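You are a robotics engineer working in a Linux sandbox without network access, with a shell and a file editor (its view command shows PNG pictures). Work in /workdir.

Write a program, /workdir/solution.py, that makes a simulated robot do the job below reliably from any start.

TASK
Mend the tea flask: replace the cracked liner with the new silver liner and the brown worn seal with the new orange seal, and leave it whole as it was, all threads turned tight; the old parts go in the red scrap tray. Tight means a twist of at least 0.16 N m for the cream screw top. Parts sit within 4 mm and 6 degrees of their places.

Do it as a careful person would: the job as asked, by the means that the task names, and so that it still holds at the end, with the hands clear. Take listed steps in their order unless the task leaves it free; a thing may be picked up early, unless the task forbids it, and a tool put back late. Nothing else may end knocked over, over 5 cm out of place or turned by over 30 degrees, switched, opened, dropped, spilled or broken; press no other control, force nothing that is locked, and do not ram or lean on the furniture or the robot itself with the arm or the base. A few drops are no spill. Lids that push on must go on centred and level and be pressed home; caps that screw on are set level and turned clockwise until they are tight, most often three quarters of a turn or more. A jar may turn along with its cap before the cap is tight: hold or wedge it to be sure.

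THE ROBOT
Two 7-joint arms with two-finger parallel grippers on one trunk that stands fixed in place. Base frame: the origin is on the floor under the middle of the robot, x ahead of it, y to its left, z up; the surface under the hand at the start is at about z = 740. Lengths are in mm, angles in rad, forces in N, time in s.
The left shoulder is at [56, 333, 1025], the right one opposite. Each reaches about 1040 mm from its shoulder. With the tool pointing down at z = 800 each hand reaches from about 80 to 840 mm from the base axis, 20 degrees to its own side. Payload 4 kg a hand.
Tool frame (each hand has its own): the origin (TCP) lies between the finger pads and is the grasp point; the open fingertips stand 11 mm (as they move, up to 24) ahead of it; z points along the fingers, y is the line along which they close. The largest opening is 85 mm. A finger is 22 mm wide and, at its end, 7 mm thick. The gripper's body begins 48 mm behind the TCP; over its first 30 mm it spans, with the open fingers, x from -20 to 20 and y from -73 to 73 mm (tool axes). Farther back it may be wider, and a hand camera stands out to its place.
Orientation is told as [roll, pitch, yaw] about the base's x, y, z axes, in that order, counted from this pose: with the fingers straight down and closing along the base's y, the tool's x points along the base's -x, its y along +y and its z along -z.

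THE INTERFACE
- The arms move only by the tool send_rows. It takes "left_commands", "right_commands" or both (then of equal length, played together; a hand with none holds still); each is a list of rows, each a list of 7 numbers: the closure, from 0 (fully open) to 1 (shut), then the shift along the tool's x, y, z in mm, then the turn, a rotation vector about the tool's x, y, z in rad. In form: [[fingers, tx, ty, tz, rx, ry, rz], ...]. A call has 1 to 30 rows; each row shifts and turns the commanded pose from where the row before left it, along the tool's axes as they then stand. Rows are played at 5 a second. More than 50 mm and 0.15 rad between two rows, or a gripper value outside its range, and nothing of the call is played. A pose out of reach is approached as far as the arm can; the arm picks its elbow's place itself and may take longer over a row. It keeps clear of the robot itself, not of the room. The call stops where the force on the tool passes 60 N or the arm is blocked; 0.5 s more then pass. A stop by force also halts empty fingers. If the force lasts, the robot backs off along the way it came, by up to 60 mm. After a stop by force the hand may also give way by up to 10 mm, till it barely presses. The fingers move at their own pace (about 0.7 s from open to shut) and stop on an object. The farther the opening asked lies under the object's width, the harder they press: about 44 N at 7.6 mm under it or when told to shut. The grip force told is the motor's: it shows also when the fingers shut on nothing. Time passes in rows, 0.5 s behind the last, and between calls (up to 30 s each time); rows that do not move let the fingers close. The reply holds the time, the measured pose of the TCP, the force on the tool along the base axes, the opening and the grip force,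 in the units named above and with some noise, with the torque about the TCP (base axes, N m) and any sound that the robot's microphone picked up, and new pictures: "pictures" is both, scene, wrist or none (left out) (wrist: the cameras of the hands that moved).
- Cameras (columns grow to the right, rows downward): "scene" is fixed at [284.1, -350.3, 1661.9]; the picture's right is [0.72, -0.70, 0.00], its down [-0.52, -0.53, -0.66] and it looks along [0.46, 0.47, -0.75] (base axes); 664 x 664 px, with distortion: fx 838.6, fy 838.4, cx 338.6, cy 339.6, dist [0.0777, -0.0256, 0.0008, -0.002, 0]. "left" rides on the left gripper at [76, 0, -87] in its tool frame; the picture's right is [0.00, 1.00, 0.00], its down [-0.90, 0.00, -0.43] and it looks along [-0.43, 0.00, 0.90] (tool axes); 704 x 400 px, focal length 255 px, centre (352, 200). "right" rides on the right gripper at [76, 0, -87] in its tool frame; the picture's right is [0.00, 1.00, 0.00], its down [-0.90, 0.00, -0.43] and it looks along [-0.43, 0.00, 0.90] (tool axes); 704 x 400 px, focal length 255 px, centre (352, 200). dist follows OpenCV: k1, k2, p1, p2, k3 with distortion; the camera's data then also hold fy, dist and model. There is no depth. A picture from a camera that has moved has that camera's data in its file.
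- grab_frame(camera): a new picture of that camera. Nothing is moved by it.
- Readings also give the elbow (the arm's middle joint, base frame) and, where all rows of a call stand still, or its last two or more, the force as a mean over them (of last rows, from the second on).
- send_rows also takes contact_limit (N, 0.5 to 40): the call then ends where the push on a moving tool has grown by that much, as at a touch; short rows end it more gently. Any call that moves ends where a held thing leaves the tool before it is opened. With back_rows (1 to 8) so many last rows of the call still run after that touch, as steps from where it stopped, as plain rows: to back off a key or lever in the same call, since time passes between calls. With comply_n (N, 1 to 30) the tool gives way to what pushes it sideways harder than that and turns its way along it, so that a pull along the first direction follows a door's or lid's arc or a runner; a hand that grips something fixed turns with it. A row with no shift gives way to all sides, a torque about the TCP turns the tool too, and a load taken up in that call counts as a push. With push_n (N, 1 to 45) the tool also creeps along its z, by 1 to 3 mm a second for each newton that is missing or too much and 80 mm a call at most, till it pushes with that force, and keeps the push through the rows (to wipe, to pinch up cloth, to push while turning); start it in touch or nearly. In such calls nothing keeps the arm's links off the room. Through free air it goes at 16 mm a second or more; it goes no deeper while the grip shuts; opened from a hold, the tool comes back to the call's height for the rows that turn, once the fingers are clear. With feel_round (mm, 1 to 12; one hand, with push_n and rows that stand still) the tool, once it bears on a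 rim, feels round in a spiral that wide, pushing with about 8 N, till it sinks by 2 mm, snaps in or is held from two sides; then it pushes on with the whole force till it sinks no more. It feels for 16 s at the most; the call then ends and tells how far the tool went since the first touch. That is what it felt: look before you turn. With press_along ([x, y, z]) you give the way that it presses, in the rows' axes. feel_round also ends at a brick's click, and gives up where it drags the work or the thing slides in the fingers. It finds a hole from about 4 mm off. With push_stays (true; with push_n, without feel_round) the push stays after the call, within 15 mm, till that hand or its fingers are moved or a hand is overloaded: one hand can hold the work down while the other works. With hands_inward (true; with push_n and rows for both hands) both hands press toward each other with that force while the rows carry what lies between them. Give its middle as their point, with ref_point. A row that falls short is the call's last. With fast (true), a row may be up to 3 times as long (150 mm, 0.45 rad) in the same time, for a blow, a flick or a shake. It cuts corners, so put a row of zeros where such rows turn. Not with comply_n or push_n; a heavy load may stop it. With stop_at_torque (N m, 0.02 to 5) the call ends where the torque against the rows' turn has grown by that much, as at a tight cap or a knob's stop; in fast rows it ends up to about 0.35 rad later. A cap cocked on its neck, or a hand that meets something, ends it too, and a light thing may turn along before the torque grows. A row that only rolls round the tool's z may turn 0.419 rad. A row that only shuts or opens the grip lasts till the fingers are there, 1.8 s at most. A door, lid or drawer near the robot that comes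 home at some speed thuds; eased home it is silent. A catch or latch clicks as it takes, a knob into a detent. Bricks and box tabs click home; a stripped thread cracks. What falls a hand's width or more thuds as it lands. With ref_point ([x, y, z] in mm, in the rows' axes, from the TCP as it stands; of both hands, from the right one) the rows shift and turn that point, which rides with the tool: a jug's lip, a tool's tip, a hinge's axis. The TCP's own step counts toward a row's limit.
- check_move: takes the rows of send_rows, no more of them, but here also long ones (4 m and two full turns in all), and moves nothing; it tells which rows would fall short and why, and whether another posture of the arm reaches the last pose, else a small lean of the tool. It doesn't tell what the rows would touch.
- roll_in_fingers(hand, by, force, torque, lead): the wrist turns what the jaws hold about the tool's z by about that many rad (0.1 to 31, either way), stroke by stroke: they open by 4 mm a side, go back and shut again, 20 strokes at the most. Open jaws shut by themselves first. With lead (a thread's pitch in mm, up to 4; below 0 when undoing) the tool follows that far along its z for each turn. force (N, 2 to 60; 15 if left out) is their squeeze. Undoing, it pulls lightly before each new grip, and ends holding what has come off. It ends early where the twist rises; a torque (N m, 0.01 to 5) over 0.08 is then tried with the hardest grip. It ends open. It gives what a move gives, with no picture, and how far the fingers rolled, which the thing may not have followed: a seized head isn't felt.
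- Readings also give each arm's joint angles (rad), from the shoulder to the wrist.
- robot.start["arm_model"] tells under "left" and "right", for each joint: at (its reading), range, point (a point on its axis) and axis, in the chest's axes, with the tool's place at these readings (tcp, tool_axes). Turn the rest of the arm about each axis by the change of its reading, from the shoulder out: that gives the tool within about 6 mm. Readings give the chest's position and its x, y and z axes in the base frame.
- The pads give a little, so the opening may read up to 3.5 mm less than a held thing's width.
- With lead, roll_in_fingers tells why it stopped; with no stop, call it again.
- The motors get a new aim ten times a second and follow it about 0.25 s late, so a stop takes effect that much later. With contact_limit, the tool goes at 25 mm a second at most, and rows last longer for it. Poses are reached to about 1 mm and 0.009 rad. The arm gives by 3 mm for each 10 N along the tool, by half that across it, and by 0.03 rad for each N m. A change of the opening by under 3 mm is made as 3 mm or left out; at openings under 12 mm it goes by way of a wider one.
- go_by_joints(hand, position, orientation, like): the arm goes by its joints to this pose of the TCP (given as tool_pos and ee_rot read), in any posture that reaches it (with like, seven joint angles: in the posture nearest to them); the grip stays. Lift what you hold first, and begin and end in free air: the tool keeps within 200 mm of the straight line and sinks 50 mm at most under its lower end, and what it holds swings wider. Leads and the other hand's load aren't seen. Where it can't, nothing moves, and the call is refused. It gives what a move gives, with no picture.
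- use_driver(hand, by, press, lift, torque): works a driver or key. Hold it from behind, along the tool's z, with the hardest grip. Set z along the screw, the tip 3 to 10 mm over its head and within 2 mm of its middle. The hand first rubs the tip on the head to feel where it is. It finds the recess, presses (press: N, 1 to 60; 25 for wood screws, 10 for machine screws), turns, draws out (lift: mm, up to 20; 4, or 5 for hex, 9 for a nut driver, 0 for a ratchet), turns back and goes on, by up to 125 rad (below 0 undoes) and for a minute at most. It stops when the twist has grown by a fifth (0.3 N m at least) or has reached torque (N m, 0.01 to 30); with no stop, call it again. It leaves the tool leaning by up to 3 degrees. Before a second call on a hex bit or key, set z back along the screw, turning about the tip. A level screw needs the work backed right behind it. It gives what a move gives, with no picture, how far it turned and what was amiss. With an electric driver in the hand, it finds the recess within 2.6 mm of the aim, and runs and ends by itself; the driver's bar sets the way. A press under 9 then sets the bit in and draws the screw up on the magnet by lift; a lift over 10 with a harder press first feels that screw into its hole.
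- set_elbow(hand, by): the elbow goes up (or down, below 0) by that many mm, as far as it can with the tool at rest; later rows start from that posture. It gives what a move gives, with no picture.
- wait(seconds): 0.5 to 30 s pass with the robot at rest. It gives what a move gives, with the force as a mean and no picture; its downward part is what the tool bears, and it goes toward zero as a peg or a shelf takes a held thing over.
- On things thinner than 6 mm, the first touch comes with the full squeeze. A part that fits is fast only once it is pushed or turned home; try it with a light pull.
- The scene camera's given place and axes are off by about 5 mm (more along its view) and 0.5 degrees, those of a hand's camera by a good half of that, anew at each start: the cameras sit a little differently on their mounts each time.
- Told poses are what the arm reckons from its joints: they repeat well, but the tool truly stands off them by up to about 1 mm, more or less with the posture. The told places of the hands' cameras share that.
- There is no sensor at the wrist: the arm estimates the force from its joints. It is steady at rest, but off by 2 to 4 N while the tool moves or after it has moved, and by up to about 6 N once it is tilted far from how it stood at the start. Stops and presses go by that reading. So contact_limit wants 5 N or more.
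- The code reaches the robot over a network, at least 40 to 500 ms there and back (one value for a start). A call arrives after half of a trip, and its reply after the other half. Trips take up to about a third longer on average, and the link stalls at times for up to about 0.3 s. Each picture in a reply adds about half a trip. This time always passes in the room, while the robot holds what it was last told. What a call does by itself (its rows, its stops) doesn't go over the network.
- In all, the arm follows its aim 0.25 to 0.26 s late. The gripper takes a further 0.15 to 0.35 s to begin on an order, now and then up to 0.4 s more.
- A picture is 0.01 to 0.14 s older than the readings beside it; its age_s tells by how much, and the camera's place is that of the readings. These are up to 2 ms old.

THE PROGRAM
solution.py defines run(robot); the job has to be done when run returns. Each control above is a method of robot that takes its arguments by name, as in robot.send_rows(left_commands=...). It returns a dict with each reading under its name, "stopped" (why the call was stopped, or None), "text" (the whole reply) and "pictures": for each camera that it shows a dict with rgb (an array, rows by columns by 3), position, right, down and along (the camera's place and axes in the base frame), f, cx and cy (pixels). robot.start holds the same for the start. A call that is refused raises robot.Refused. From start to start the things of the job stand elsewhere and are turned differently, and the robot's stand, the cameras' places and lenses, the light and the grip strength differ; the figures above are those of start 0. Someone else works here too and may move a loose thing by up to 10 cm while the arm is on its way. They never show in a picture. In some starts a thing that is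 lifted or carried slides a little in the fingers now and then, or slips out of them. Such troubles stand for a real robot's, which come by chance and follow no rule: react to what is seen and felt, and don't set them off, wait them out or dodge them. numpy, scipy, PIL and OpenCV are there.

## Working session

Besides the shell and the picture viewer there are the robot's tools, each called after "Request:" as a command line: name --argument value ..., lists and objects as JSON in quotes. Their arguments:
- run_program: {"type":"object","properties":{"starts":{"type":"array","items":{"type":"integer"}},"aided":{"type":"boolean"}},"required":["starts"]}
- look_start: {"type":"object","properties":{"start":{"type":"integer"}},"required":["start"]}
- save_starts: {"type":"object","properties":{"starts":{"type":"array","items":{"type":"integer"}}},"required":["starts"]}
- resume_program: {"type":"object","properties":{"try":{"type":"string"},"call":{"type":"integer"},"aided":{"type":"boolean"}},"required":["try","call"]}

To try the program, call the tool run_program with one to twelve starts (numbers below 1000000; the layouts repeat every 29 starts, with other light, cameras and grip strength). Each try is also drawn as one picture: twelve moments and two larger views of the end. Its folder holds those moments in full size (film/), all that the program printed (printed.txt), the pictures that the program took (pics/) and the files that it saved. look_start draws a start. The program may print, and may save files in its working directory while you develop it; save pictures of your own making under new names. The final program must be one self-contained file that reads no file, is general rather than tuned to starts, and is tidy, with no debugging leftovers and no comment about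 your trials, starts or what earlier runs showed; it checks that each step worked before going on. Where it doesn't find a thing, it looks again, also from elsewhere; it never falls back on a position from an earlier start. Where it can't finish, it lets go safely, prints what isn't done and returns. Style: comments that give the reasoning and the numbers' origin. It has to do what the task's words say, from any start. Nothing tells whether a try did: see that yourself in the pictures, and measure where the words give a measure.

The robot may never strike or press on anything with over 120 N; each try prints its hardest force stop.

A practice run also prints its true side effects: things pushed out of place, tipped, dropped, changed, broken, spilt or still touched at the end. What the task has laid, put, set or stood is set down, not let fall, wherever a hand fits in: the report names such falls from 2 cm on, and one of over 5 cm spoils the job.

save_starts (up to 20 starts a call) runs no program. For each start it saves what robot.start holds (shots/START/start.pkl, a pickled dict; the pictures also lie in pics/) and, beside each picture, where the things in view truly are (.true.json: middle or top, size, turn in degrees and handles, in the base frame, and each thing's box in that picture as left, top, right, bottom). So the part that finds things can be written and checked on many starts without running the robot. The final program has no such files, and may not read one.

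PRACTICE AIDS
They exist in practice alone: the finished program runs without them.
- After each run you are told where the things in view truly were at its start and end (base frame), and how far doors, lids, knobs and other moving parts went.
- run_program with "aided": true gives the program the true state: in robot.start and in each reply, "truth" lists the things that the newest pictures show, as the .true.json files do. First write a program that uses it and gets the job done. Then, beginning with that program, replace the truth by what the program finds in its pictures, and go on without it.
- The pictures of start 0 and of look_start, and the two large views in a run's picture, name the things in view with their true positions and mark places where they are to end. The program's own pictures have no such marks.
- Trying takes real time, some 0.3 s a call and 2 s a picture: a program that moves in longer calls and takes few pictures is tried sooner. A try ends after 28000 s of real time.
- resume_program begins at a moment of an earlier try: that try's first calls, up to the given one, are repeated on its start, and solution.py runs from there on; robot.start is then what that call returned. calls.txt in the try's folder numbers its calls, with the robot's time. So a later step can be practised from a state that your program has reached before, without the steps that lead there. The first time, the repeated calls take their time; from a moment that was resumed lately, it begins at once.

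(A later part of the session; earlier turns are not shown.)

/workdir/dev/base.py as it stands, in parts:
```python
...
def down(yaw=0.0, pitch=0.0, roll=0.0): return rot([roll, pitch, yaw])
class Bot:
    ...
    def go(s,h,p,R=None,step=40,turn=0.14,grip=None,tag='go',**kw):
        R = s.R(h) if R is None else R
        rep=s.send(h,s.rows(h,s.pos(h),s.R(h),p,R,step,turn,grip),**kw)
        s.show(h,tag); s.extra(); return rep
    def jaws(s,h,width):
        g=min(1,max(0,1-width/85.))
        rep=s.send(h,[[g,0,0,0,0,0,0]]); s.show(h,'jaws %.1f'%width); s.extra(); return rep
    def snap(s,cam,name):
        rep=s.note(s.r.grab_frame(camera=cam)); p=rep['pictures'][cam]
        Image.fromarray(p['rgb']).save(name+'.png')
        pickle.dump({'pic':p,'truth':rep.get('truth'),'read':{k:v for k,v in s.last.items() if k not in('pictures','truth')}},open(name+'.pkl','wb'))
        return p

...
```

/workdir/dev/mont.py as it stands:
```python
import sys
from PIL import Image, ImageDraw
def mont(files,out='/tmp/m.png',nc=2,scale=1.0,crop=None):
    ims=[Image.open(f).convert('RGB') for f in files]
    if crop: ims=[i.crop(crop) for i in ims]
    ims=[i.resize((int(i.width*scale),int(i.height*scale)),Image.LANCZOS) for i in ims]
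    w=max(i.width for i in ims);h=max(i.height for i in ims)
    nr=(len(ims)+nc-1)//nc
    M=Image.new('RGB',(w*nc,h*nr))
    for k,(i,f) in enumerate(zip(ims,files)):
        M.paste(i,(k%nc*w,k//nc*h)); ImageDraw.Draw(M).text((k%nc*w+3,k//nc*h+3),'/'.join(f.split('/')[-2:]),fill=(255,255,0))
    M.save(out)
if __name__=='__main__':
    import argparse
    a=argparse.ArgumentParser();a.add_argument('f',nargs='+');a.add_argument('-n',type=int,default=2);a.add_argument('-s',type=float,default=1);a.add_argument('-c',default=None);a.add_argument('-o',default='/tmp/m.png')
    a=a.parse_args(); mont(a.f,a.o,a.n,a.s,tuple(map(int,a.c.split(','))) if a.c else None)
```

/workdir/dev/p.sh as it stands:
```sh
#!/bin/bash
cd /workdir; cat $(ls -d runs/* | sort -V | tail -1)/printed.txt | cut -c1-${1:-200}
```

```bash
cd /workdir; dev/p.sh | head -20; tail -8 runs/012_start0/calls.txt
```

```text
[86.6] jaws 85.0 left p=[420.3, 80.3, 925.1] r=[0.0, -0.003, -0.485] F=[-0.1, -2.0, -0.5] T=[0.12, -0.2, -0.03] w=85.2 g=0.0 stop=None
[92.8] back left p=[419.8, 79.9, 924.7] r=[-0.002, -0.002, -0.606] F=[-1.6, -1.3, 0.9] T=[0.01, -0.42, 0.08] w=85.2 g=0.1 stop=None
[94.0] go left p=[420.9, 81.0, 924.8] r=[0.0, -0.002, -0.798] F=[-0.5, -1.1, -0.3] T=[-0.23, -0.21, 0.08] w=85.2 g=0.2 stop=None
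[96.1] jaws 0.0 left p=[419.9, 80.4, 925.6] r=[0.0, -0.002, -0.799] F=[-1.8, -1.2, 2.5] T=[-0.57, -0.07, 0.14] w=66.0 g=43.5 stop=None
[97.3] pull left p=[420.3, 80.7, 925.6] r=[-0.002, -0.002, -0.799] F=[-1.7, -3.0, -3.0] T=[-0.56, -0.1, 0.11] w=66.0 g=43.3 stop=None
[99.2] turn left p=[420.1, 80.4, 926.0] r=[0.0, 0.002, -0.199] F=[0.3, -0.9, -2.6] T=[-0.39, 0.05, 0.01] w=66.0 g=43.6 stop=None
       T cream screw top [419.0, 80.0, 899.0] [101.0, 101.0, 85.0] yaw -37.0 tilt 0 [857.0, 942.0]
[101.0] turn left p=[420.3, 80.8, 926.4] r=[-0.002, 0.0, 0.401] F=[-0.3, -2.7, -3.8] T=[-0.15, -0.16, -0.02] w=66.0 g=43.6 stop=None
       T cream screw top [420.0, 81.0, 900.0] [101.0, 101.0, 85.0] yaw -3.0 tilt 0 [857.0, 942.0]
[102.9] turn left p=[420.1, 80.6, 926.9] r=[-0.002, -0.002, 1.002] F=[0.5, -0.9, -2.5] T=[-0.12, -0.04, 0.05] w=66.0 g=43.6 stop=None
       T cream screw top [420.0, 80.0, 900.0] [101.0, 101.0, 85.0] yaw 32.0 tilt 0 [857.0, 943.0]
[104.8] turn left p=[420.2, 80.8, 927.4] r=[0.0, 0.0, 1.597] F=[-0.5, -0.8, -4.1] T=[-0.3, -0.11, 0.09] w=66.0 g=43.3 stop=None
       T cream screw top [420.0, 80.0, 900.0] [101.0, 101.0, 85.0] yaw 66.0 tilt 0 [858.0, 943.0]
[106.6] turn left p=[420.2, 80.9, 927.8] r=[-0.002, 0.0, 2.202] F=[-0.8, -2.2, -4.3] T=[-0.21, -0.03, 0.08] w=66.0 g=43.2 stop=None
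       T cream screw top [420.0, 80.0, 901.0] [101.0, 101.0, 85.0] yaw 100.0 tilt 0 [858.0, 944.0]
[108.5] turn left p=[419.8, 81.1, 928.1] r=[-0.003, 0.0, 2.803] F=[-1.0, 0.2, -1.3] T=[-0.14, -0.1, 0.1] w=66.0 g=42.4 stop=None
       T cream screw top [420.0, 81.0, 901.0] [101.0, 101.0, 85.0] yaw 135.0 tilt 0 [858.0, 944.0]
[110.3] turn left p=[419.8, 81.0, 928.4] r=[-0.003, 0.0, -2.885] F=[-1.0, 0.6, -2.4] T=[-0.21, -0.21, 0.07] w=66.0 g=43.6 stop=None
       T cream screw top [420.0, 81.0, 901.0] [101.0, 101.0, 85.0] yaw 169.0 tilt 0 [859.0, 944.0]
[112.1] turn left p=[420.2, 81.1, 929.0] r=[-0.002, 0.0, -2.287] F=[-0.9, -1.7, -3.2] T=[-0.36, -0.13, 0.13] w=66.0 g=42.5 stop=None
68 115.8 s send_rows
69 117.7 s send_rows
70 119.0 s send_rows
71 120.2 s send_rows
72 121.5 s send_rows
73 122.7 s send_rows
74 122.8 s grab_frame
75 123.2 s grab_frame
```

```bash
cd /workdir; cat > solution.py <<'EOF'
import sys, os
sys.path.insert(0,'/workdir/dev')
from base import *
def run(robot):
    b=Bot(robot)
    W=np.array([419.8,80.6])
    b.go('left',[*W,1000],step=10)
    b.wait()
    b.snap('right','d0')
    P=np.array([400,300.])
    b.go('left',[*P,1000],down(0.8+2*math.pi-2*math.pi))
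    b.go('left',[*P,820])
    b.go('left',[*P,800],step=4,contact_limit=6)
    b.jaws('left',85)
    b.go('left',[*P,1000])
    b.go('left',[*W,1000],down(0))
    b.snap('left','d1')
    b.go('left',[W[0]+30,W[1],960],down(0))
    b.snap('left','d2')
    b.go('left',[W[0],W[1]+60,1000],down(0))
    b.go('left',[W[0],W[1]+50,1000],down(-1.2,-0.5))
    b.go('left',[W[0],W[1]+30,975],down(-1.57,-1.0))
    b.snap('left','d3')
    b.snap('right','d4')
    b.snap('scene','d5')
    b.tr('')
EOF
```

```text
(no output)
```

Request:
resume_program --try "012_start0" --call 73 --aided true

```text
start 0: the program ran to its end; ended at 147 s after 18 calls; force stops 0; side effects: fl jacket is still touched; picture: runs/013_start0/film.png
truly, at the start (base frame, mm): teal tea flask middle [668.0, 236.0, 811.0], turned -89.0 degrees; new silver liner middle [636.0, 442.0, 829.0], turned 170.0 degrees; new orange seal middle [703.0, 546.0, 756.0], turned -133.0 degrees; teal flask cup middle [668.0, 260.0, 947.0], turned -89.0 degrees; cream screw top middle [668.0, 260.0, 903.0], turned -89.0 degrees; scrap top [699.0, -73.0, 753.0], turned -92.0 degrees
truly, at the end (base frame, mm): teal tea flask middle [420.0, 56.0, 803.0], turned -90.0 degrees; new silver liner middle [636.0, 442.0, 829.0], turned 170.0 degrees; black collar middle [420.0, 80.0, 879.0], turned -90.0 degrees; new orange seal middle [703.0, 546.0, 756.0], turned -133.0 degrees; cream screw top middle [400.0, 301.0, 782.0], turned 20.0 degrees; black stopper middle [400.0, 301.0, 822.0], turned 20.0 degrees; cracked liner middle [420.0, 80.0, 826.0], turned -90.0 degrees; brown worn seal middle [420.0, 80.0, 903.0], turned -90.0 degrees; scrap top [699.0, -73.0, 753.0], turned -92.0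 degrees; red scrap tray middle [699.0, -73.0, 764.0], turned -92.0 degrees; grey painted board middle [712.0, 231.0, 744.0], turned -92.0 degrees
 300.6, 809.7] r=[0.003, -0.002, 0.799] F=[-0.5, -1.3, 1.5] T=[0.02, -0.15, 0.15] w=66.0 g=43.4 stop=stopped in row 5 (left hand): the force on the tool changed by as much as was asked; the commanded pose now lies on the row's line, as far along as the tool got
     | stopped in row 5 (left hand): the force on the tool changed by as much as was asked; the commanded pose now lies on the row's line, as far along as the tool got
[134.3] jaws 85.0 left p=[400.5, 300.6, 809.7] r=[0.003, -0.002, 0.799] F=[-0.5, -1.4, 1.1] T=[0.05, -0.14, 0.14] w=84.8 g=0.1 stop=None
[136.1] go left p=[399.4, 300.2, 1000.7] r=[0.002, -0.002, 0.799] F=[-1.8, -1.6, -2.5] T=[-0.02, -0.37, 0.02] w=84.8 g=0.2 stop=None
[138.3] go left p=[419.0, 80.7, 1000.1] r=[-0.002, 0.002, 0.0] F=[0.7, -0.1, -0.4] T=[-0.38, 0.06, 0.13] w=84.8 g=0.1 stop=None
[139.9] go left p=[450.0, 81.0, 959.3] r=[-0.002, 0.003, 0.002] F=[-0.5, -2.1, 1.6] T=[0.09, -0.11, 0.09] w=84.8 g=0.0 stop=None
[141.5] go left p=[419.7, 140.4, 1000.4] r=[-0.003, 0.0, 0.002] F=[-0.7, -1.2, 0.6] T=[-0.09, -0.26, -0.05] w=84.8 g=0.2 stop=None
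[144.3] go left p=[419.3, 130.6, 1000.3] r=[0.0, -0.503, -1.199] F=[-0.1, -0.9, 0.1] T=[0.07, -0.21, 0.16] w=84.8 g=0.1 stop=None
[146.2] go left p=[419.7, 111.1, 975.2] r=[0.002, -1.002, -1.571] F=[-1.1, -1.3, 0.3] T=[0.1, 0.07, 0.37] w=84.8 g=0.0 stop=None
       T teal tea flask [420.0, 56.0, 803.0] [142.0, 94.0, 125.0] yaw -90.0 tilt 0 [740.0, 865.0]
       T new silver liner [636.0, 442.0, 829.0] [76.0, 76.0, 160.0] yaw 170.0 tilt 0 [749.0, 909.0]
       T new orange seal [703.0, 546.0, 756.0] [51.0, 51.0, 14.0] yaw -133.0 tilt 0 [749.0, 763.0]
       T cream screw top [400.0, 301.0, 782.0] [101.0, 101.0, 85.0] yaw 20.0 tilt 0 [740.0, 825.0]
       T black stopper [400.0, 301.0, 822.0] [38.0, 38.0, 34.0] yaw 20.0 tilt 0 [805.0, 839.0]
       T scrap [699.0, -73.0, 753.0] [134.0, 204.0] yaw -92.0 tilt None None
       T red scrap tray [699.0, -73.0, 764.0] [140.0, 210.0, 30.0] yaw -92.0 tilt 0 [749.0, 779.0]
       T grey painted board [712.0, 231.0, 744.0] [800.0, 280.0, 9.0] yaw -92.0 tilt 0 [740.0, 749.0]
       T black collar [420.0, 80.0, 879.0] [90.0, 90.0, 28.0] yaw -90.0 tilt 0 [865.0, 893.0]
       T cracked liner [420.0, 80.0, 826.0] [76.0, 76.0, 160.0] yaw -90.0 tilt 0 [746.0, 906.0]
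       T brown worn seal [420.0, 80.0, 903.0] [51.0, 51.0, 14.0] yaw -90.0 tilt 0 [896.0, 910.0]
       T teal flask cup [370.0, 419.0, 763.0] [58.0, 58.0, 46.0] yaw -44.0 tilt 0 [740.0, 786.0]
```

```bash
cd /workdir; dev/p.sh | head -14; cd $(ls -d runs/* | tail -1); tail -12 calls.txt; python3 ../../dev/mont.py d0.png d1.png d2.png d3.png d4.png -s 1.3
```

```text
[124.9] go left p=[420.3, 80.8, 1000.7] r=[-0.002, -0.001, -0.485] F=[0.6, -2.0, -0.3] T=[-0.01, -0.05, 0.18] w=66.0 g=43.3 stop=None
[126.2] wait left p=[420.2, 80.8, 1000.4] r=[-0.002, -0.001, -0.485] F=[0.5, -2.0, -0.3] T=[-0.01, -0.07, 0.17] w=66.0 g=44.0 stop=None
[126.2] wait right p=[419.3, -3.4, 825.9] r=[-0.011, 1.224, -1.58] F=[-2.2, -3.0, -3.8] T=[0.73, -0.44, -0.14] w=13.7 g=43.7 stop=None
[129.4] go left p=[400.3, 300.1, 1000.5] r=[0.005, -0.002, 0.799] F=[-1.2, -2.1, -1.0] T=[0.06, -0.3, -0.08] w=66.0 g=42.6 stop=None
[131.2] go left p=[399.5, 301.1, 820.4] r=[0.003, -0.002, 0.799] F=[0.4, 0.4, 0.1] T=[-0.33, -0.14, 0.15] w=66.0 g=42.6 stop=None
[132.8] go left p=[400.5, 300.6, 809.7] r=[0.003, -0.002, 0.799] F=[-0.5, -1.3, 1.5] T=[0.02, -0.15, 0.15] w=66.0 g=43.4 stop=stopped in row 5 (left hand): the force on the tool changed by as much as 
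     | stopped in row 5 (left hand): the force on the tool changed by as much as was asked; the commanded pose now lies on the row's line, as far along as the tool got
[134.3] jaws 85.0 left p=[400.5, 300.6, 809.7] r=[0.003, -0.002, 0.799] F=[-0.5, -1.4, 1.1] T=[0.05, -0.14, 0.14] w=84.8 g=0.1 stop=None
[136.1] go left p=[399.4, 300.2, 1000.7] r=[0.002, -0.002, 0.799] F=[-1.8, -1.6, -2.5] T=[-0.02, -0.37, 0.02] w=84.8 g=0.2 stop=None
[138.3] go left p=[419.0, 80.7, 1000.1] r=[-0.002, 0.002, 0.0] F=[0.7, -0.1, -0.4] T=[-0.38, 0.06, 0.13] w=84.8 g=0.1 stop=None
[139.9] go left p=[450.0, 81.0, 959.3] r=[-0.002, 0.003, 0.002] F=[-0.5, -2.1, 1.6] T=[0.09, -0.11, 0.09] w=84.8 g=0.0 stop=None
[141.5] go left p=[419.7, 140.4, 1000.4] r=[-0.003, 0.0, 0.002] F=[-0.7, -1.2, 0.6] T=[-0.09, -0.26, -0.05] w=84.8 g=0.2 stop=None
[144.3] go left p=[419.3, 130.6, 1000.3] r=[0.0, -0.503, -1.199] F=[-0.1, -0.9, 0.1] T=[0.07, -0.21, 0.16] w=84.8 g=0.1 stop=None
[146.2] go left p=[419.7, 111.1, 975.2] r=[0.002, -1.002, -1.571] F=[-1.1, -1.3, 0.3] T=[0.1, 0.07, 0.37] w=84.8 g=0.0 stop=None
80 134.3 s send_rows
81 136.1 s send_rows
82 138.3 s send_rows
83 138.4 s grab_frame
84 139.9 s send_rows
85 140.0 s grab_frame
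86 141.5 s send_rows
87 144.3 s send_rows
88 146.2 s send_rows
89 146.3 s grab_frame
90 146.7 s grab_frame
91 147.1 s grab_frame
```

View /tmp/m.png

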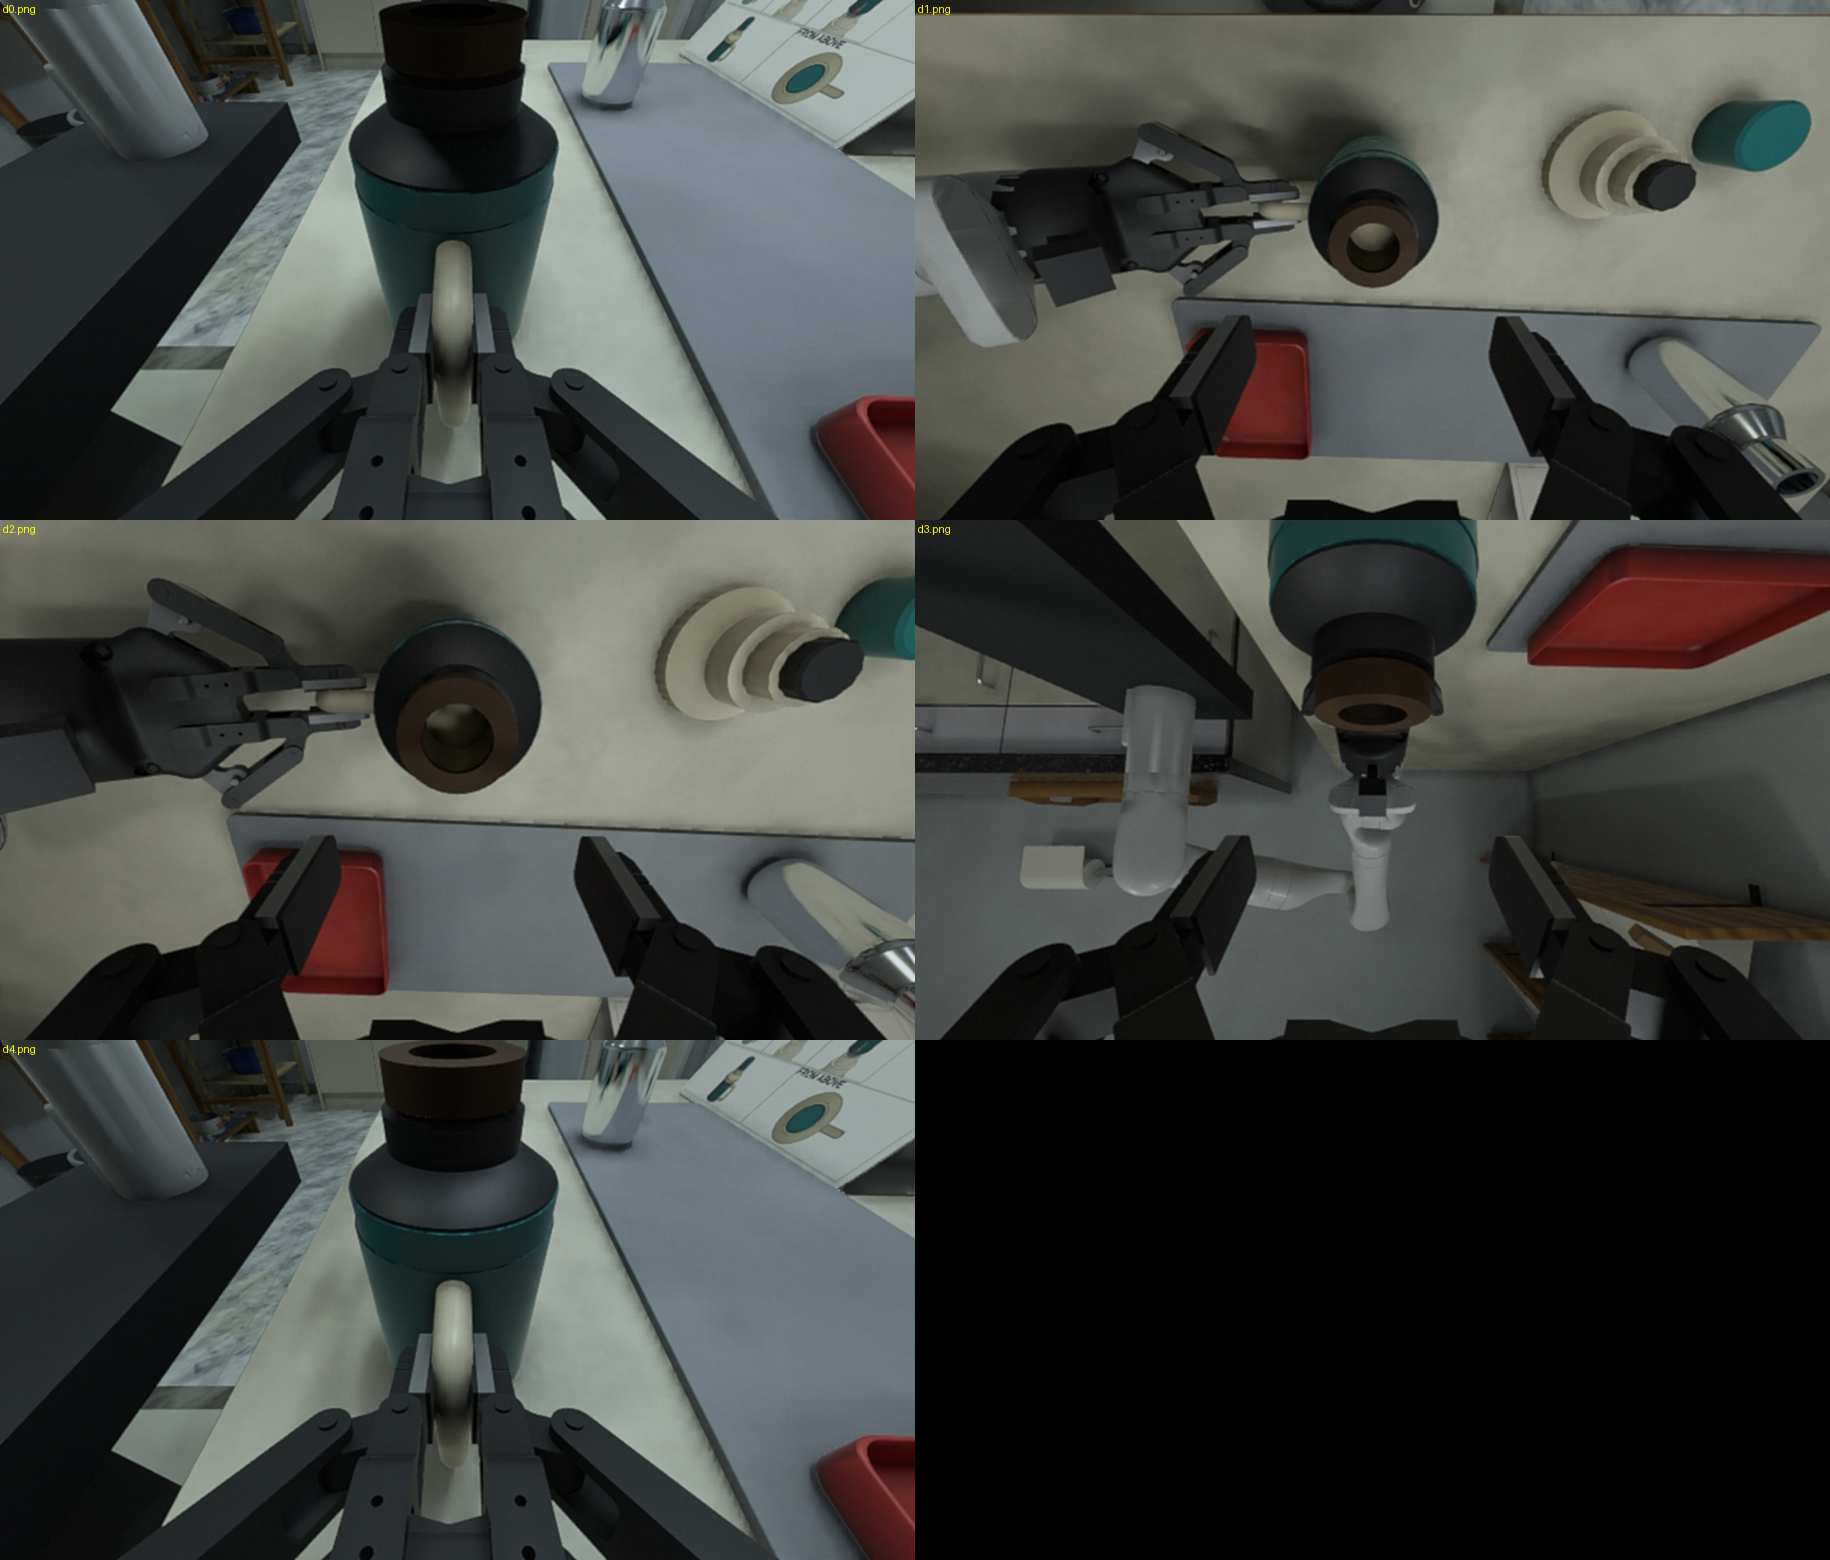

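```bash
cd /workdir; cat > solution.py <<'EOF'
import sys, os
sys.path.insert(0,'/workdir/dev')
from base import *
def run(robot):
    b=Bot(robot)
    W=np.array([419.8,80.3])
    b.go('left',[*W,960],down(0.0),grip=0.15)
    b.go('left',[*W,919],step=20)
    b.snap('right','c0')
    b.jaws('left',48)
    b.wait()
    b.snap('right','c1')
    for i in range(6):
        b.raw('left',[[0,0,-3,0,0,0],[0]*6,[0]*6],'pull'); b.tr('brown','collar','cracked')
        if b.last['left_contact_force'][2]<-8: break
    b.snap('right','c2')
    b.snap('left','c3')
EOF
```

```text
(no output)
```

Request:
resume_program --try "013_start0" --call 82 --aided true

```text
start 0: the program ran to its end; ended at 152 s after 14 calls; force stops 0; side effects: fl old seal is still touched; fl jacket is still touched; picture: runs/014_start0/film.png
truly, at the start (base frame, mm): teal tea flask middle [668.0, 236.0, 811.0], turned -89.0 degrees; new silver liner middle [636.0, 442.0, 829.0], turned 170.0 degrees; new orange seal middle [703.0, 546.0, 756.0], turned -133.0 degrees; teal flask cup middle [668.0, 260.0, 947.0], turned -89.0 degrees; cream screw top middle [668.0, 260.0, 903.0], turned -89.0 degrees; scrap top [699.0, -73.0, 753.0], turned -92.0 degrees
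truly, at the end (base frame, mm): teal tea flask middle [420.0, 56.0, 802.0], turned -90.0 degrees; new silver liner middle [636.0, 442.0, 829.0], turned 170.0 degrees; black collar middle [420.0, 81.0, 879.0], turned -90.0 degrees; new orange seal middle [703.0, 546.0, 756.0], turned -133.0 degrees; teal flask cup middle [370.0, 419.0, 763.0], turned -44.0 degrees; cream screw top middle [400.0, 301.0, 782.0], turned 20.0 degrees; black stopper middle [400.0, 301.0, 822.0], turned 20.0 degrees; cracked liner middle [422.0, 81.0, 826.0], turned -90.0 degrees; brown worn seal middle [422.0, 81.0, 911.0], turned -90.0 degrees; scrap top [699.0, -73.0, 753.0], turned -92.0 degrees; red scrap tray middle [699.0, -73.0, 764.0], turned -92.0 degrees; grey painted board middle [712.0, 231.0, 744.0], turned -92.0 degrees
898.0, 913.0]
       T black collar [420.0, 80.0, 879.0] [90.0, 90.0, 28.0] yaw -90.0 tilt 0 [865.0, 893.0]
       T cracked liner [420.0, 81.0, 826.0] [76.0, 76.0, 160.0] yaw -90.0 tilt 0 [746.0, 906.0]
[146.9] pull left p=[420.0, 81.1, 924.7] r=[0.002, -0.005, 0.002] F=[-0.6, -0.5, -0.9] T=[-0.09, -0.09, 0.12] w=48.4 g=1.9 stop=None
       T brown worn seal [420.0, 81.0, 908.0] [51.0, 51.0, 14.0] yaw -90.0 tilt 2 [900.0, 916.0]
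       T black collar [420.0, 80.0, 879.0] [90.0, 90.0, 28.0] yaw -90.0 tilt 0 [865.0, 893.0]
       T cracked liner [420.0, 81.0, 826.0] [76.0, 76.0, 160.0] yaw -90.0 tilt 0 [746.0, 906.0]
[148.2] pull left p=[420.3, 81.2, 927.6] r=[0.002, -0.005, 0.002] F=[-1.0, -0.9, -1.0] T=[-0.02, -0.14, 0.09] w=48.4 g=2.1 stop=None
       T brown worn seal [420.0, 81.0, 910.0] [51.0, 51.0, 14.0] yaw -90.0 tilt 4 [901.0, 919.0]
       T black collar [420.0, 80.0, 879.0] [90.0, 90.0, 28.0] yaw -90.0 tilt 0 [865.0, 893.0]
       T cracked liner [420.0, 81.0, 826.0] [76.0, 76.0, 160.0] yaw -90.0 tilt 0 [746.0, 906.0]
[149.4] pull left p=[420.3, 81.1, 930.7] r=[0.002, -0.005, 0.002] F=[0.6, -1.6, 0.0] T=[0.14, 0.03, 0.13] w=48.4 g=1.9 stop=None
       T brown worn seal [421.0, 81.0, 912.0] [51.0, 51.0, 14.0] yaw -90.0 tilt 8 [902.0, 923.0]
       T black collar [420.0, 80.0, 879.0] [90.0, 90.0, 28.0] yaw -90.0 tilt 0 [865.0, 893.0]
       T cracked liner [421.0, 81.0, 826.0] [76.0, 76.0, 160.0] yaw -90.0 tilt 0 [746.0, 907.0]
[150.4] pull left p=[420.1, 81.0, 934.0] r=[0.002, -0.005, 0.002] F=[0.6, -2.1, 0.2] T=[0.17, 0.07, 0.07] w=48.4 g=1.0 stop=stopped in row 3 (left hand): the held thing left the tool; the commanded pose is now the measured one
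     | stopped in row 3 (left hand): the held thing left the tool; the commanded pose is now the measured one
       T brown worn seal [421.0, 81.0, 913.0] [51.0, 51.0, 14.0] yaw -90.0 tilt 5 [903.0, 922.0]
       T black collar [420.0, 81.0, 879.0] [90.0, 90.0, 28.0] yaw -90.0 tilt 0 [865.0, 893.0]
       T cracked liner [422.0, 81.0, 826.0] [76.0, 76.0, 160.0] yaw -90.0 tilt 0 [746.0, 906.0]
[151.6] pull left p=[420.0, 81.1, 937.4] r=[0.002, -0.005, 0.002] F=[0.0, -1.3, 0.3] T=[0.09, 0.04, 0.11] w=48.4 g=1.1 stop=None
       T brown worn seal [422.0, 81.0, 911.0] [51.0, 51.0, 14.0] yaw -90.0 tilt 0 [904.0, 918.0]
       T black collar [420.0, 81.0, 879.0] [90.0, 90.0, 28.0] yaw -90.0 tilt 0 [865.0, 893.0]
       T cracked liner [422.0, 81.0, 826.0] [76.0, 76.0, 160.0] yaw -90.0 tilt 0 [746.0, 906.0]
```

```bash
cd /workdir; dev/p.sh | head -14; cd $(ls -d runs/* | tail -1); tail -12 calls.txt; python3 ../../dev/mont.py c?.png -s 1
```

```text
[139.5] go left p=[420.3, 80.9, 959.9] r=[0.002, -0.005, 0.002] F=[0.4, -2.5, 1.1] T=[0.09, 0.03, 0.21] w=72.8 g=0.0 stop=None
[141.0] go left p=[420.5, 80.9, 918.7] r=[0.003, -0.005, 0.002] F=[-0.3, 0.0, 1.2] T=[-0.24, -0.08, 0.0] w=72.8 g=0.0 stop=None
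[142.8] jaws 48.0 left p=[420.5, 80.9, 919.0] r=[0.002, -0.005, 0.002] F=[-0.2, 0.0, 1.4] T=[-0.24, -0.08, 0.01] w=51.2 g=11.3 stop=None
[144.1] wait left p=[420.5, 80.9, 919.0] r=[0.002, -0.005, 0.002] F=[-0.3, 0.0, 1.3] T=[-0.24, -0.09, 0.01] w=51.2 g=11.4 stop=None
[144.1] wait right p=[419.2, -3.7, 826.1] r=[-0.01, 1.224, -1.581] F=[-2.5, -3.0, -4.1] T=[0.76, -0.33, -0.17] w=13.7 g=43.7 stop=None
[145.7] pull left p=[420.3, 81.0, 922.3] r=[0.002, -0.005, 0.002] F=[-0.4, -0.1, -0.9] T=[-0.18, -0.07, 0.06] w=48.0 g=1.3 stop=None
       T brown worn seal [420.0, 81.0, 905.0] [51.0, 51.0, 14.0] yaw -90.0 tilt 0 [898.0, 913.0]
       T black collar [420.0, 80.0, 879.0] [90.0, 90.0, 28.0] yaw -90.0 tilt 0 [865.0, 893.0]
       T cracked liner [420.0, 81.0, 826.0] [76.0, 76.0, 160.0] yaw -90.0 tilt 0 [746.0, 906.0]
[146.9] pull left p=[420.0, 81.1, 924.7] r=[0.002, -0.005, 0.002] F=[-0.6, -0.5, -0.9] T=[-0.09, -0.09, 0.12] w=48.4 g=1.9 stop=None
       T brown worn seal [420.0, 81.0, 908.0] [51.0, 51.0, 14.0] yaw -90.0 tilt 2 [900.0, 916.0]
       T black collar [420.0, 80.0, 879.0] [90.0, 90.0, 28.0] yaw -90.0 tilt 0 [865.0, 893.0]
       T cracked liner [420.0, 81.0, 826.0] [76.0, 76.0, 160.0] yaw -90.0 tilt 0 [746.0, 906.0]
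[148.2] pull left p=[420.3, 81.2, 927.6] r=[0.002, -0.005, 0.002] F=[-1.0, -0.9, -1.0] T=[-0.02, -0.14, 0.09] w=48.4 g=2.1 stop=None
85 141.1 s grab_frame
86 142.8 s send_rows
87 144.1 s wait
88 144.2 s grab_frame
89 145.7 s send_rows
90 146.9 s send_rows
91 148.2 s send_rows
92 149.4 s send_rows
93 150.4 s send_rows
94 151.6 s send_rows
95 151.7 s grab_frame
96 152.1 s grab_frame
```

View /tmp/m.png

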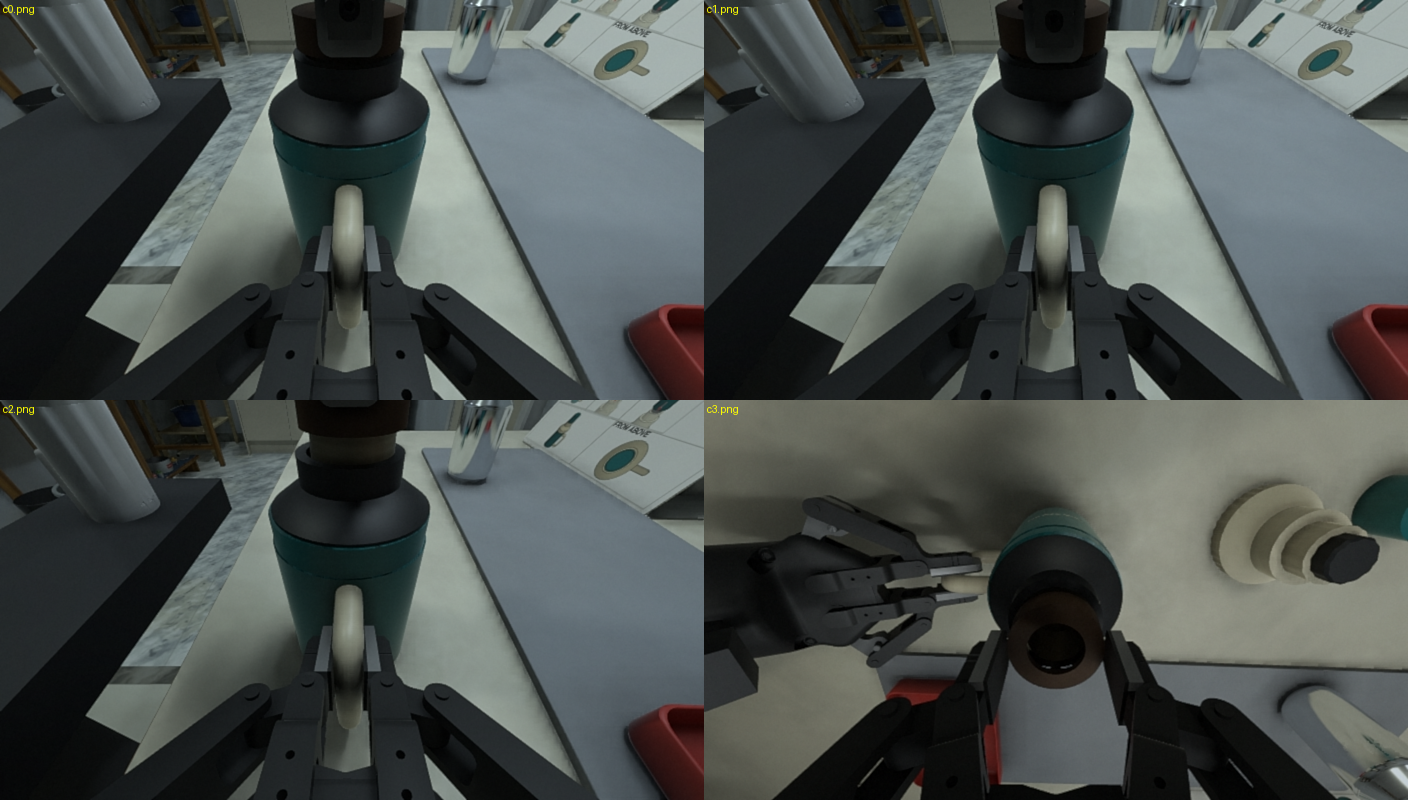

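```bash
cd /workdir; cat > solution.py <<'EOF'
import sys, os
sys.path.insert(0,'/workdir/dev')
from base import *
def run(robot):
    b=Bot(robot)
    W=np.array([419.8,80.3])
    b.go('left',[*W,960],down(0.0),grip=0.15)
    b.go('left',[*W,917],step=20)
    b.jaws('left',44)
    b.wait()
    b.snap('left','c0')
    for i in range(6):
        b.raw('left',[[0,0,-3,0,0,0],[0]*6,[0]*6],'pull'); b.tr('brown','cracked')
        if b.last['left_contact_force'][2]<-8: break
    b.snap('right','c1')
    b.snap('left','c2')
    b.raw('left',[[0,0,-10,0,0,0],[0]*6,[0]*6],'pull'); b.tr('brown','cracked')
    for k,w in enumerate((40,36,30)):
        b.jaws('left',w); b.snap('left','c%d'%(3+k)); b.tr('brown')
EOF
```

```text
(no output)
```

Request:
resume_program --try "013_start0" --call 82 --aided true

```text
start 0: the program ran to its end; ended at 160 s after 20 calls; force stops 0; side effects: fl old seal is still touched; fl jacket is still touched; picture: runs/015_start0/film.png
truly, at the start (base frame, mm): teal tea flask middle [668.0, 236.0, 811.0], turned -89.0 degrees; new silver liner middle [636.0, 442.0, 829.0], turned 170.0 degrees; new orange seal middle [703.0, 546.0, 756.0], turned -133.0 degrees; teal flask cup middle [668.0, 260.0, 947.0], turned -89.0 degrees; cream screw top middle [668.0, 260.0, 903.0], turned -89.0 degrees; scrap top [699.0, -73.0, 753.0], turned -92.0 degrees
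truly, at the end (base frame, mm): teal tea flask middle [420.0, 56.0, 803.0], turned -90.0 degrees; new silver liner middle [636.0, 442.0, 829.0], turned 170.0 degrees; black collar middle [420.0, 82.0, 901.0], turned -89.0 degrees; new orange seal middle [703.0, 546.0, 756.0], turned -133.0 degrees; teal flask cup middle [370.0, 419.0, 763.0], turned -44.0 degrees; cream screw top middle [400.0, 301.0, 782.0], turned 20.0 degrees; black stopper middle [400.0, 301.0, 822.0], turned 20.0 degrees; cracked liner middle [419.0, 83.0, 851.0], turned -89.0 degrees; brown worn seal middle [420.0, 81.0, 930.0], turned -90.0 degrees; scrap top [699.0, -73.0, 753.0], turned -92.0 degrees; red scrap tray middle [699.0, -73.0, 764.0], turned -92.0 degrees; grey painted board middle [712.0, 231.0, 744.0], turned -92.0 degrees
al [419.0, 81.0, 908.0] [51.0, 51.0, 14.0] yaw -90.0 tilt 1 [900.0, 916.0]
       T cracked liner [419.0, 81.0, 829.0] [76.0, 76.0, 160.0] yaw -89.0 tilt 0 [749.0, 909.0]
[148.9] pull left p=[420.6, 80.8, 925.5] r=[0.003, -0.005, 0.0] F=[-0.8, -0.9, -2.3] T=[-0.23, -0.16, 0.12] w=47.6 g=18.9 stop=None
       T brown worn seal [419.0, 81.0, 911.0] [51.0, 51.0, 14.0] yaw -90.0 tilt 1 [904.0, 919.0]
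       T cracked liner [420.0, 82.0, 832.0] [76.0, 76.0, 160.0] yaw -89.0 tilt 1 [752.0, 913.0]
[150.1] pull left p=[420.7, 81.0, 928.5] r=[0.003, -0.005, 0.0] F=[0.1, -0.4, -1.8] T=[-0.35, -0.08, 0.13] w=48.0 g=18.9 stop=None
       T brown worn seal [419.0, 81.0, 914.0] [51.0, 51.0, 14.0] yaw -90.0 tilt 1 [907.0, 922.0]
       T cracked liner [420.0, 82.0, 835.0] [76.0, 76.0, 160.0] yaw -89.0 tilt 1 [755.0, 916.0]
[151.4] pull left p=[420.7, 80.9, 932.4] r=[0.003, -0.005, 0.0] F=[0.1, 0.2, -1.6] T=[-0.46, -0.11, 0.16] w=48.4 g=18.4 stop=None
       T brown worn seal [420.0, 81.0, 918.0] [51.0, 51.0, 14.0] yaw -90.0 tilt 1 [910.0, 926.0]
       T cracked liner [420.0, 82.0, 839.0] [76.0, 76.0, 160.0] yaw -89.0 tilt 1 [758.0, 919.0]
[152.6] pull left p=[420.9, 80.8, 935.3] r=[0.003, -0.005, 0.0] F=[-0.7, -0.3, -2.4] T=[-0.36, -0.22, 0.13] w=48.4 g=19.9 stop=None
       T brown worn seal [420.0, 81.0, 921.0] [51.0, 51.0, 14.0] yaw -90.0 tilt 1 [913.0, 929.0]
       T cracked liner [420.0, 82.0, 842.0] [76.0, 76.0, 160.0] yaw -89.0 tilt 1 [761.0, 922.0]
[154.6] pull left p=[420.7, 81.4, 945.2] r=[0.003, -0.005, 0.002] F=[-1.5, -0.5, -2.7] T=[-0.29, -0.25, 0.12] w=47.6 g=19.4 stop=None
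       T brown worn seal [420.0, 81.0, 931.0] [51.0, 51.0, 14.0] yaw -90.0 tilt 1 [923.0, 939.0]
       T cracked liner [420.0, 82.0, 852.0] [76.0, 76.0, 160.0] yaw -89.0 tilt 1 [771.0, 932.0]
[156.3] jaws 40.0 left p=[420.8, 81.4, 945.1] r=[0.003, -0.005, 0.002] F=[-1.3, -0.2, -2.7] T=[-0.35, -0.2, 0.09] w=47.2 g=27.1 stop=None
       T brown worn seal [420.0, 81.0, 930.0] [51.0, 51.0, 14.0] yaw -90.0 tilt 1 [923.0, 938.0]
[158.1] jaws 36.0 left p=[420.8, 81.4, 945.6] r=[0.003, -0.005, 0.002] F=[-1.1, -0.3, -2.6] T=[-0.34, -0.16, 0.1] w=47.2 g=41.4 stop=None
       T brown worn seal [420.0, 81.0, 930.0] [51.0, 51.0, 14.0] yaw -90.0 tilt 1 [922.0, 938.0]
[159.3] jaws 30.0 left p=[420.8, 81.4, 945.5] r=[0.003, -0.005, 0.002] F=[-1.1, -0.4, -2.6] T=[-0.33, -0.18, 0.1] w=46.8 g=40.7 stop=None
       T brown worn seal [420.0, 81.0, 930.0] [51.0, 51.0, 14.0] yaw -90.0 tilt 1 [922.0, 938.0]
```

```bash
cd /workdir; dev/p.sh | head -14; cd $(ls -d runs/* | tail -1); tail -12 calls.txt; python3 ../../dev/mont.py c?.png -s 2 -n 3 -c 220,100,490,380
```

```text
[139.5] go left p=[420.3, 81.0, 959.9] r=[0.003, -0.005, 0.002] F=[0.5, -2.6, 0.6] T=[0.09, 0.07, 0.2] w=72.8 g=0.0 stop=None
[141.0] go left p=[420.7, 80.9, 917.0] r=[0.003, -0.005, 0.002] F=[-0.1, 0.2, 1.0] T=[-0.26, -0.02, 0.02] w=72.8 g=0.0 stop=None
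[143.0] jaws 44.0 left p=[420.7, 80.8, 917.2] r=[0.002, -0.005, 0.002] F=[0.0, 0.2, 1.1] T=[-0.25, -0.03, 0.03] w=51.2 g=34.1 stop=None
[144.2] wait left p=[420.7, 80.8, 917.2] r=[0.002, -0.005, 0.002] F=[-0.1, 0.2, 1.1] T=[-0.27, -0.03, 0.03] w=51.2 g=34.4 stop=None
[144.2] wait right p=[419.2, -3.7, 826.1] r=[-0.01, 1.224, -1.581] F=[-2.5, -2.8, -4.1] T=[0.76, -0.32, -0.19] w=13.7 g=44.0 stop=None
[146.4] pull left p=[420.6, 80.8, 919.7] r=[0.003, -0.005, 0.0] F=[-0.4, 0.0, -1.7] T=[-0.31, -0.12, 0.07] w=47.6 g=18.7 stop=None
       T brown worn seal [419.0, 81.0, 906.0] [51.0, 51.0, 14.0] yaw -90.0 tilt 2 [898.0, 913.0]
       T cracked liner [419.0, 81.0, 827.0] [76.0, 76.0, 160.0] yaw -90.0 tilt 0 [746.0, 907.0]
[147.7] pull left p=[420.5, 80.8, 922.4] r=[0.003, -0.005, 0.0] F=[-0.8, -1.6, -2.0] T=[-0.05, -0.14, 0.02] w=48.4 g=19.8 stop=None
       T brown worn seal [419.0, 81.0, 908.0] [51.0, 51.0, 14.0] yaw -90.0 tilt 1 [900.0, 916.0]
       T cracked liner [419.0, 81.0, 829.0] [76.0, 76.0, 160.0] yaw -89.0 tilt 0 [749.0, 909.0]
[148.9] pull left p=[420.6, 80.8, 925.5] r=[0.003, -0.005, 0.0] F=[-0.8, -0.9, -2.3] T=[-0.23, -0.16, 0.12] w=47.6 g=18.9 stop=None
       T brown worn seal [419.0, 81.0, 911.0] [51.0, 51.0, 14.0] yaw -90.0 tilt 1 [904.0, 919.0]
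       T cracked liner [420.0, 82.0, 832.0] [76.0, 76.0, 160.0] yaw -89.0 tilt 1 [752.0, 913.0]
91 150.1 s send_rows
92 151.4 s send_rows
93 152.6 s send_rows
94 152.8 s grab_frame
95 153.1 s grab_frame
96 154.6 s send_rows
97 156.3 s send_rows
98 156.5 s grab_frame
99 158.1 s send_rows
100 158.2 s grab_frame
101 159.3 s send_rows
102 159.5 s grab_frame
```

View /tmp/m.png

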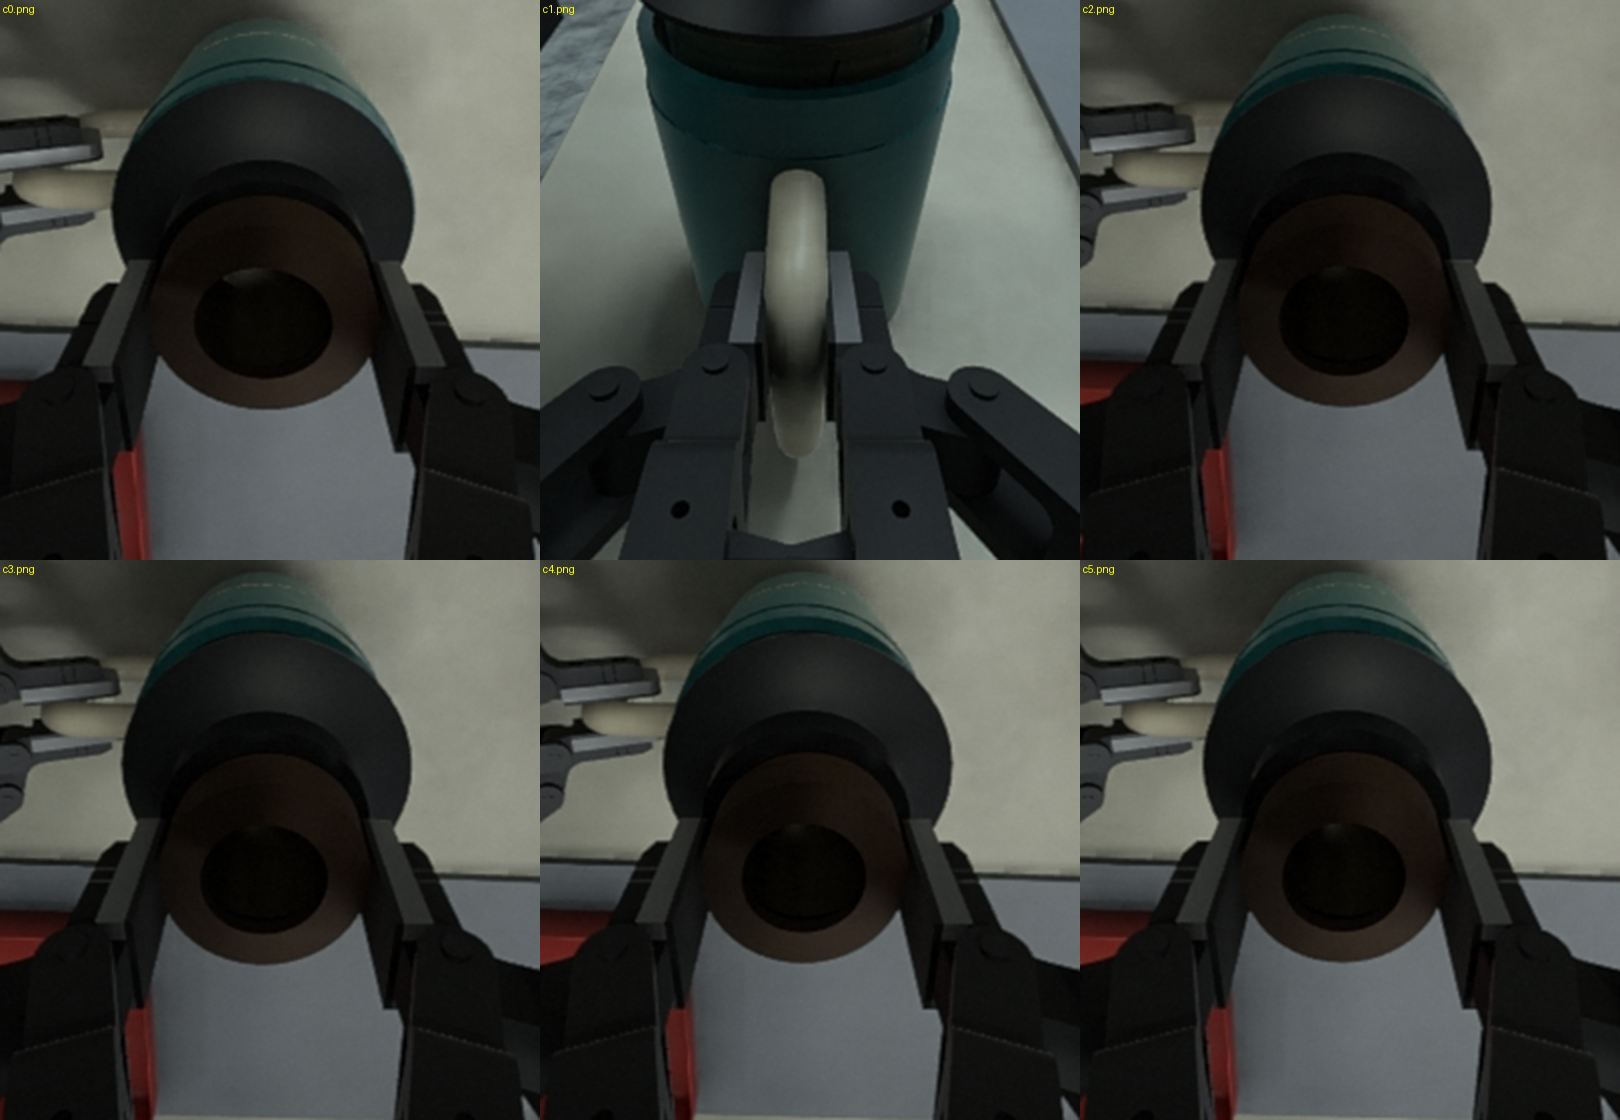

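```bash
cd /workdir; cat > solution.py <<'EOF'
import sys, os
sys.path.insert(0,'/workdir/dev')
from base import *
def run(robot):
    b=Bot(robot)
    S=np.array([703.,546])
    b.go('left',[500,400,1000],down(0.9),grip=0.15)
    b.go('left',[*S,960],down(0.9))
    b.go('left',[*S,800],down(0.9))
    b.snap('left','c0')
    b.go('left',[*S,772],step=20)
    k=1
    for w in (48,):
        b.jaws('left',w); b.wait(); b.snap('left','c%d'%k); k+=1
    b.go('left',[*S,778],step=3); b.tr('orange');b.snap('left','c%d'%k); k+=1
    for w in (45,42,38,34,28):
        b.jaws('left',w); b.snap('left','c%d'%k); k+=1; b.tr('orange')
    b.jaws('left',42)
    b.go('left',[*S,772],step=3)
    b.jaws('left',70); b.tr('orange');b.snap('left','c%d'%k); k+=1
    b.go('left',[*S,800])
    b.jaws('left',24)
    u=down(0.9)[:,1][:2]
    b.go('left',[*(S+u*17.9),800])
    b.go('left',[*(S+u*17.9),780],step=5,contact_limit=6)
    b.snap('left','c%d'%k); k+=1
    b.jaws('left',0); b.tr('orange')
    b.snap('left','d0')
    b.go('left',[*(S+u*17.9),800],step=5); b.tr('orange')
    b.snap('left','d1')
EOF
```

```text
(no output)
```

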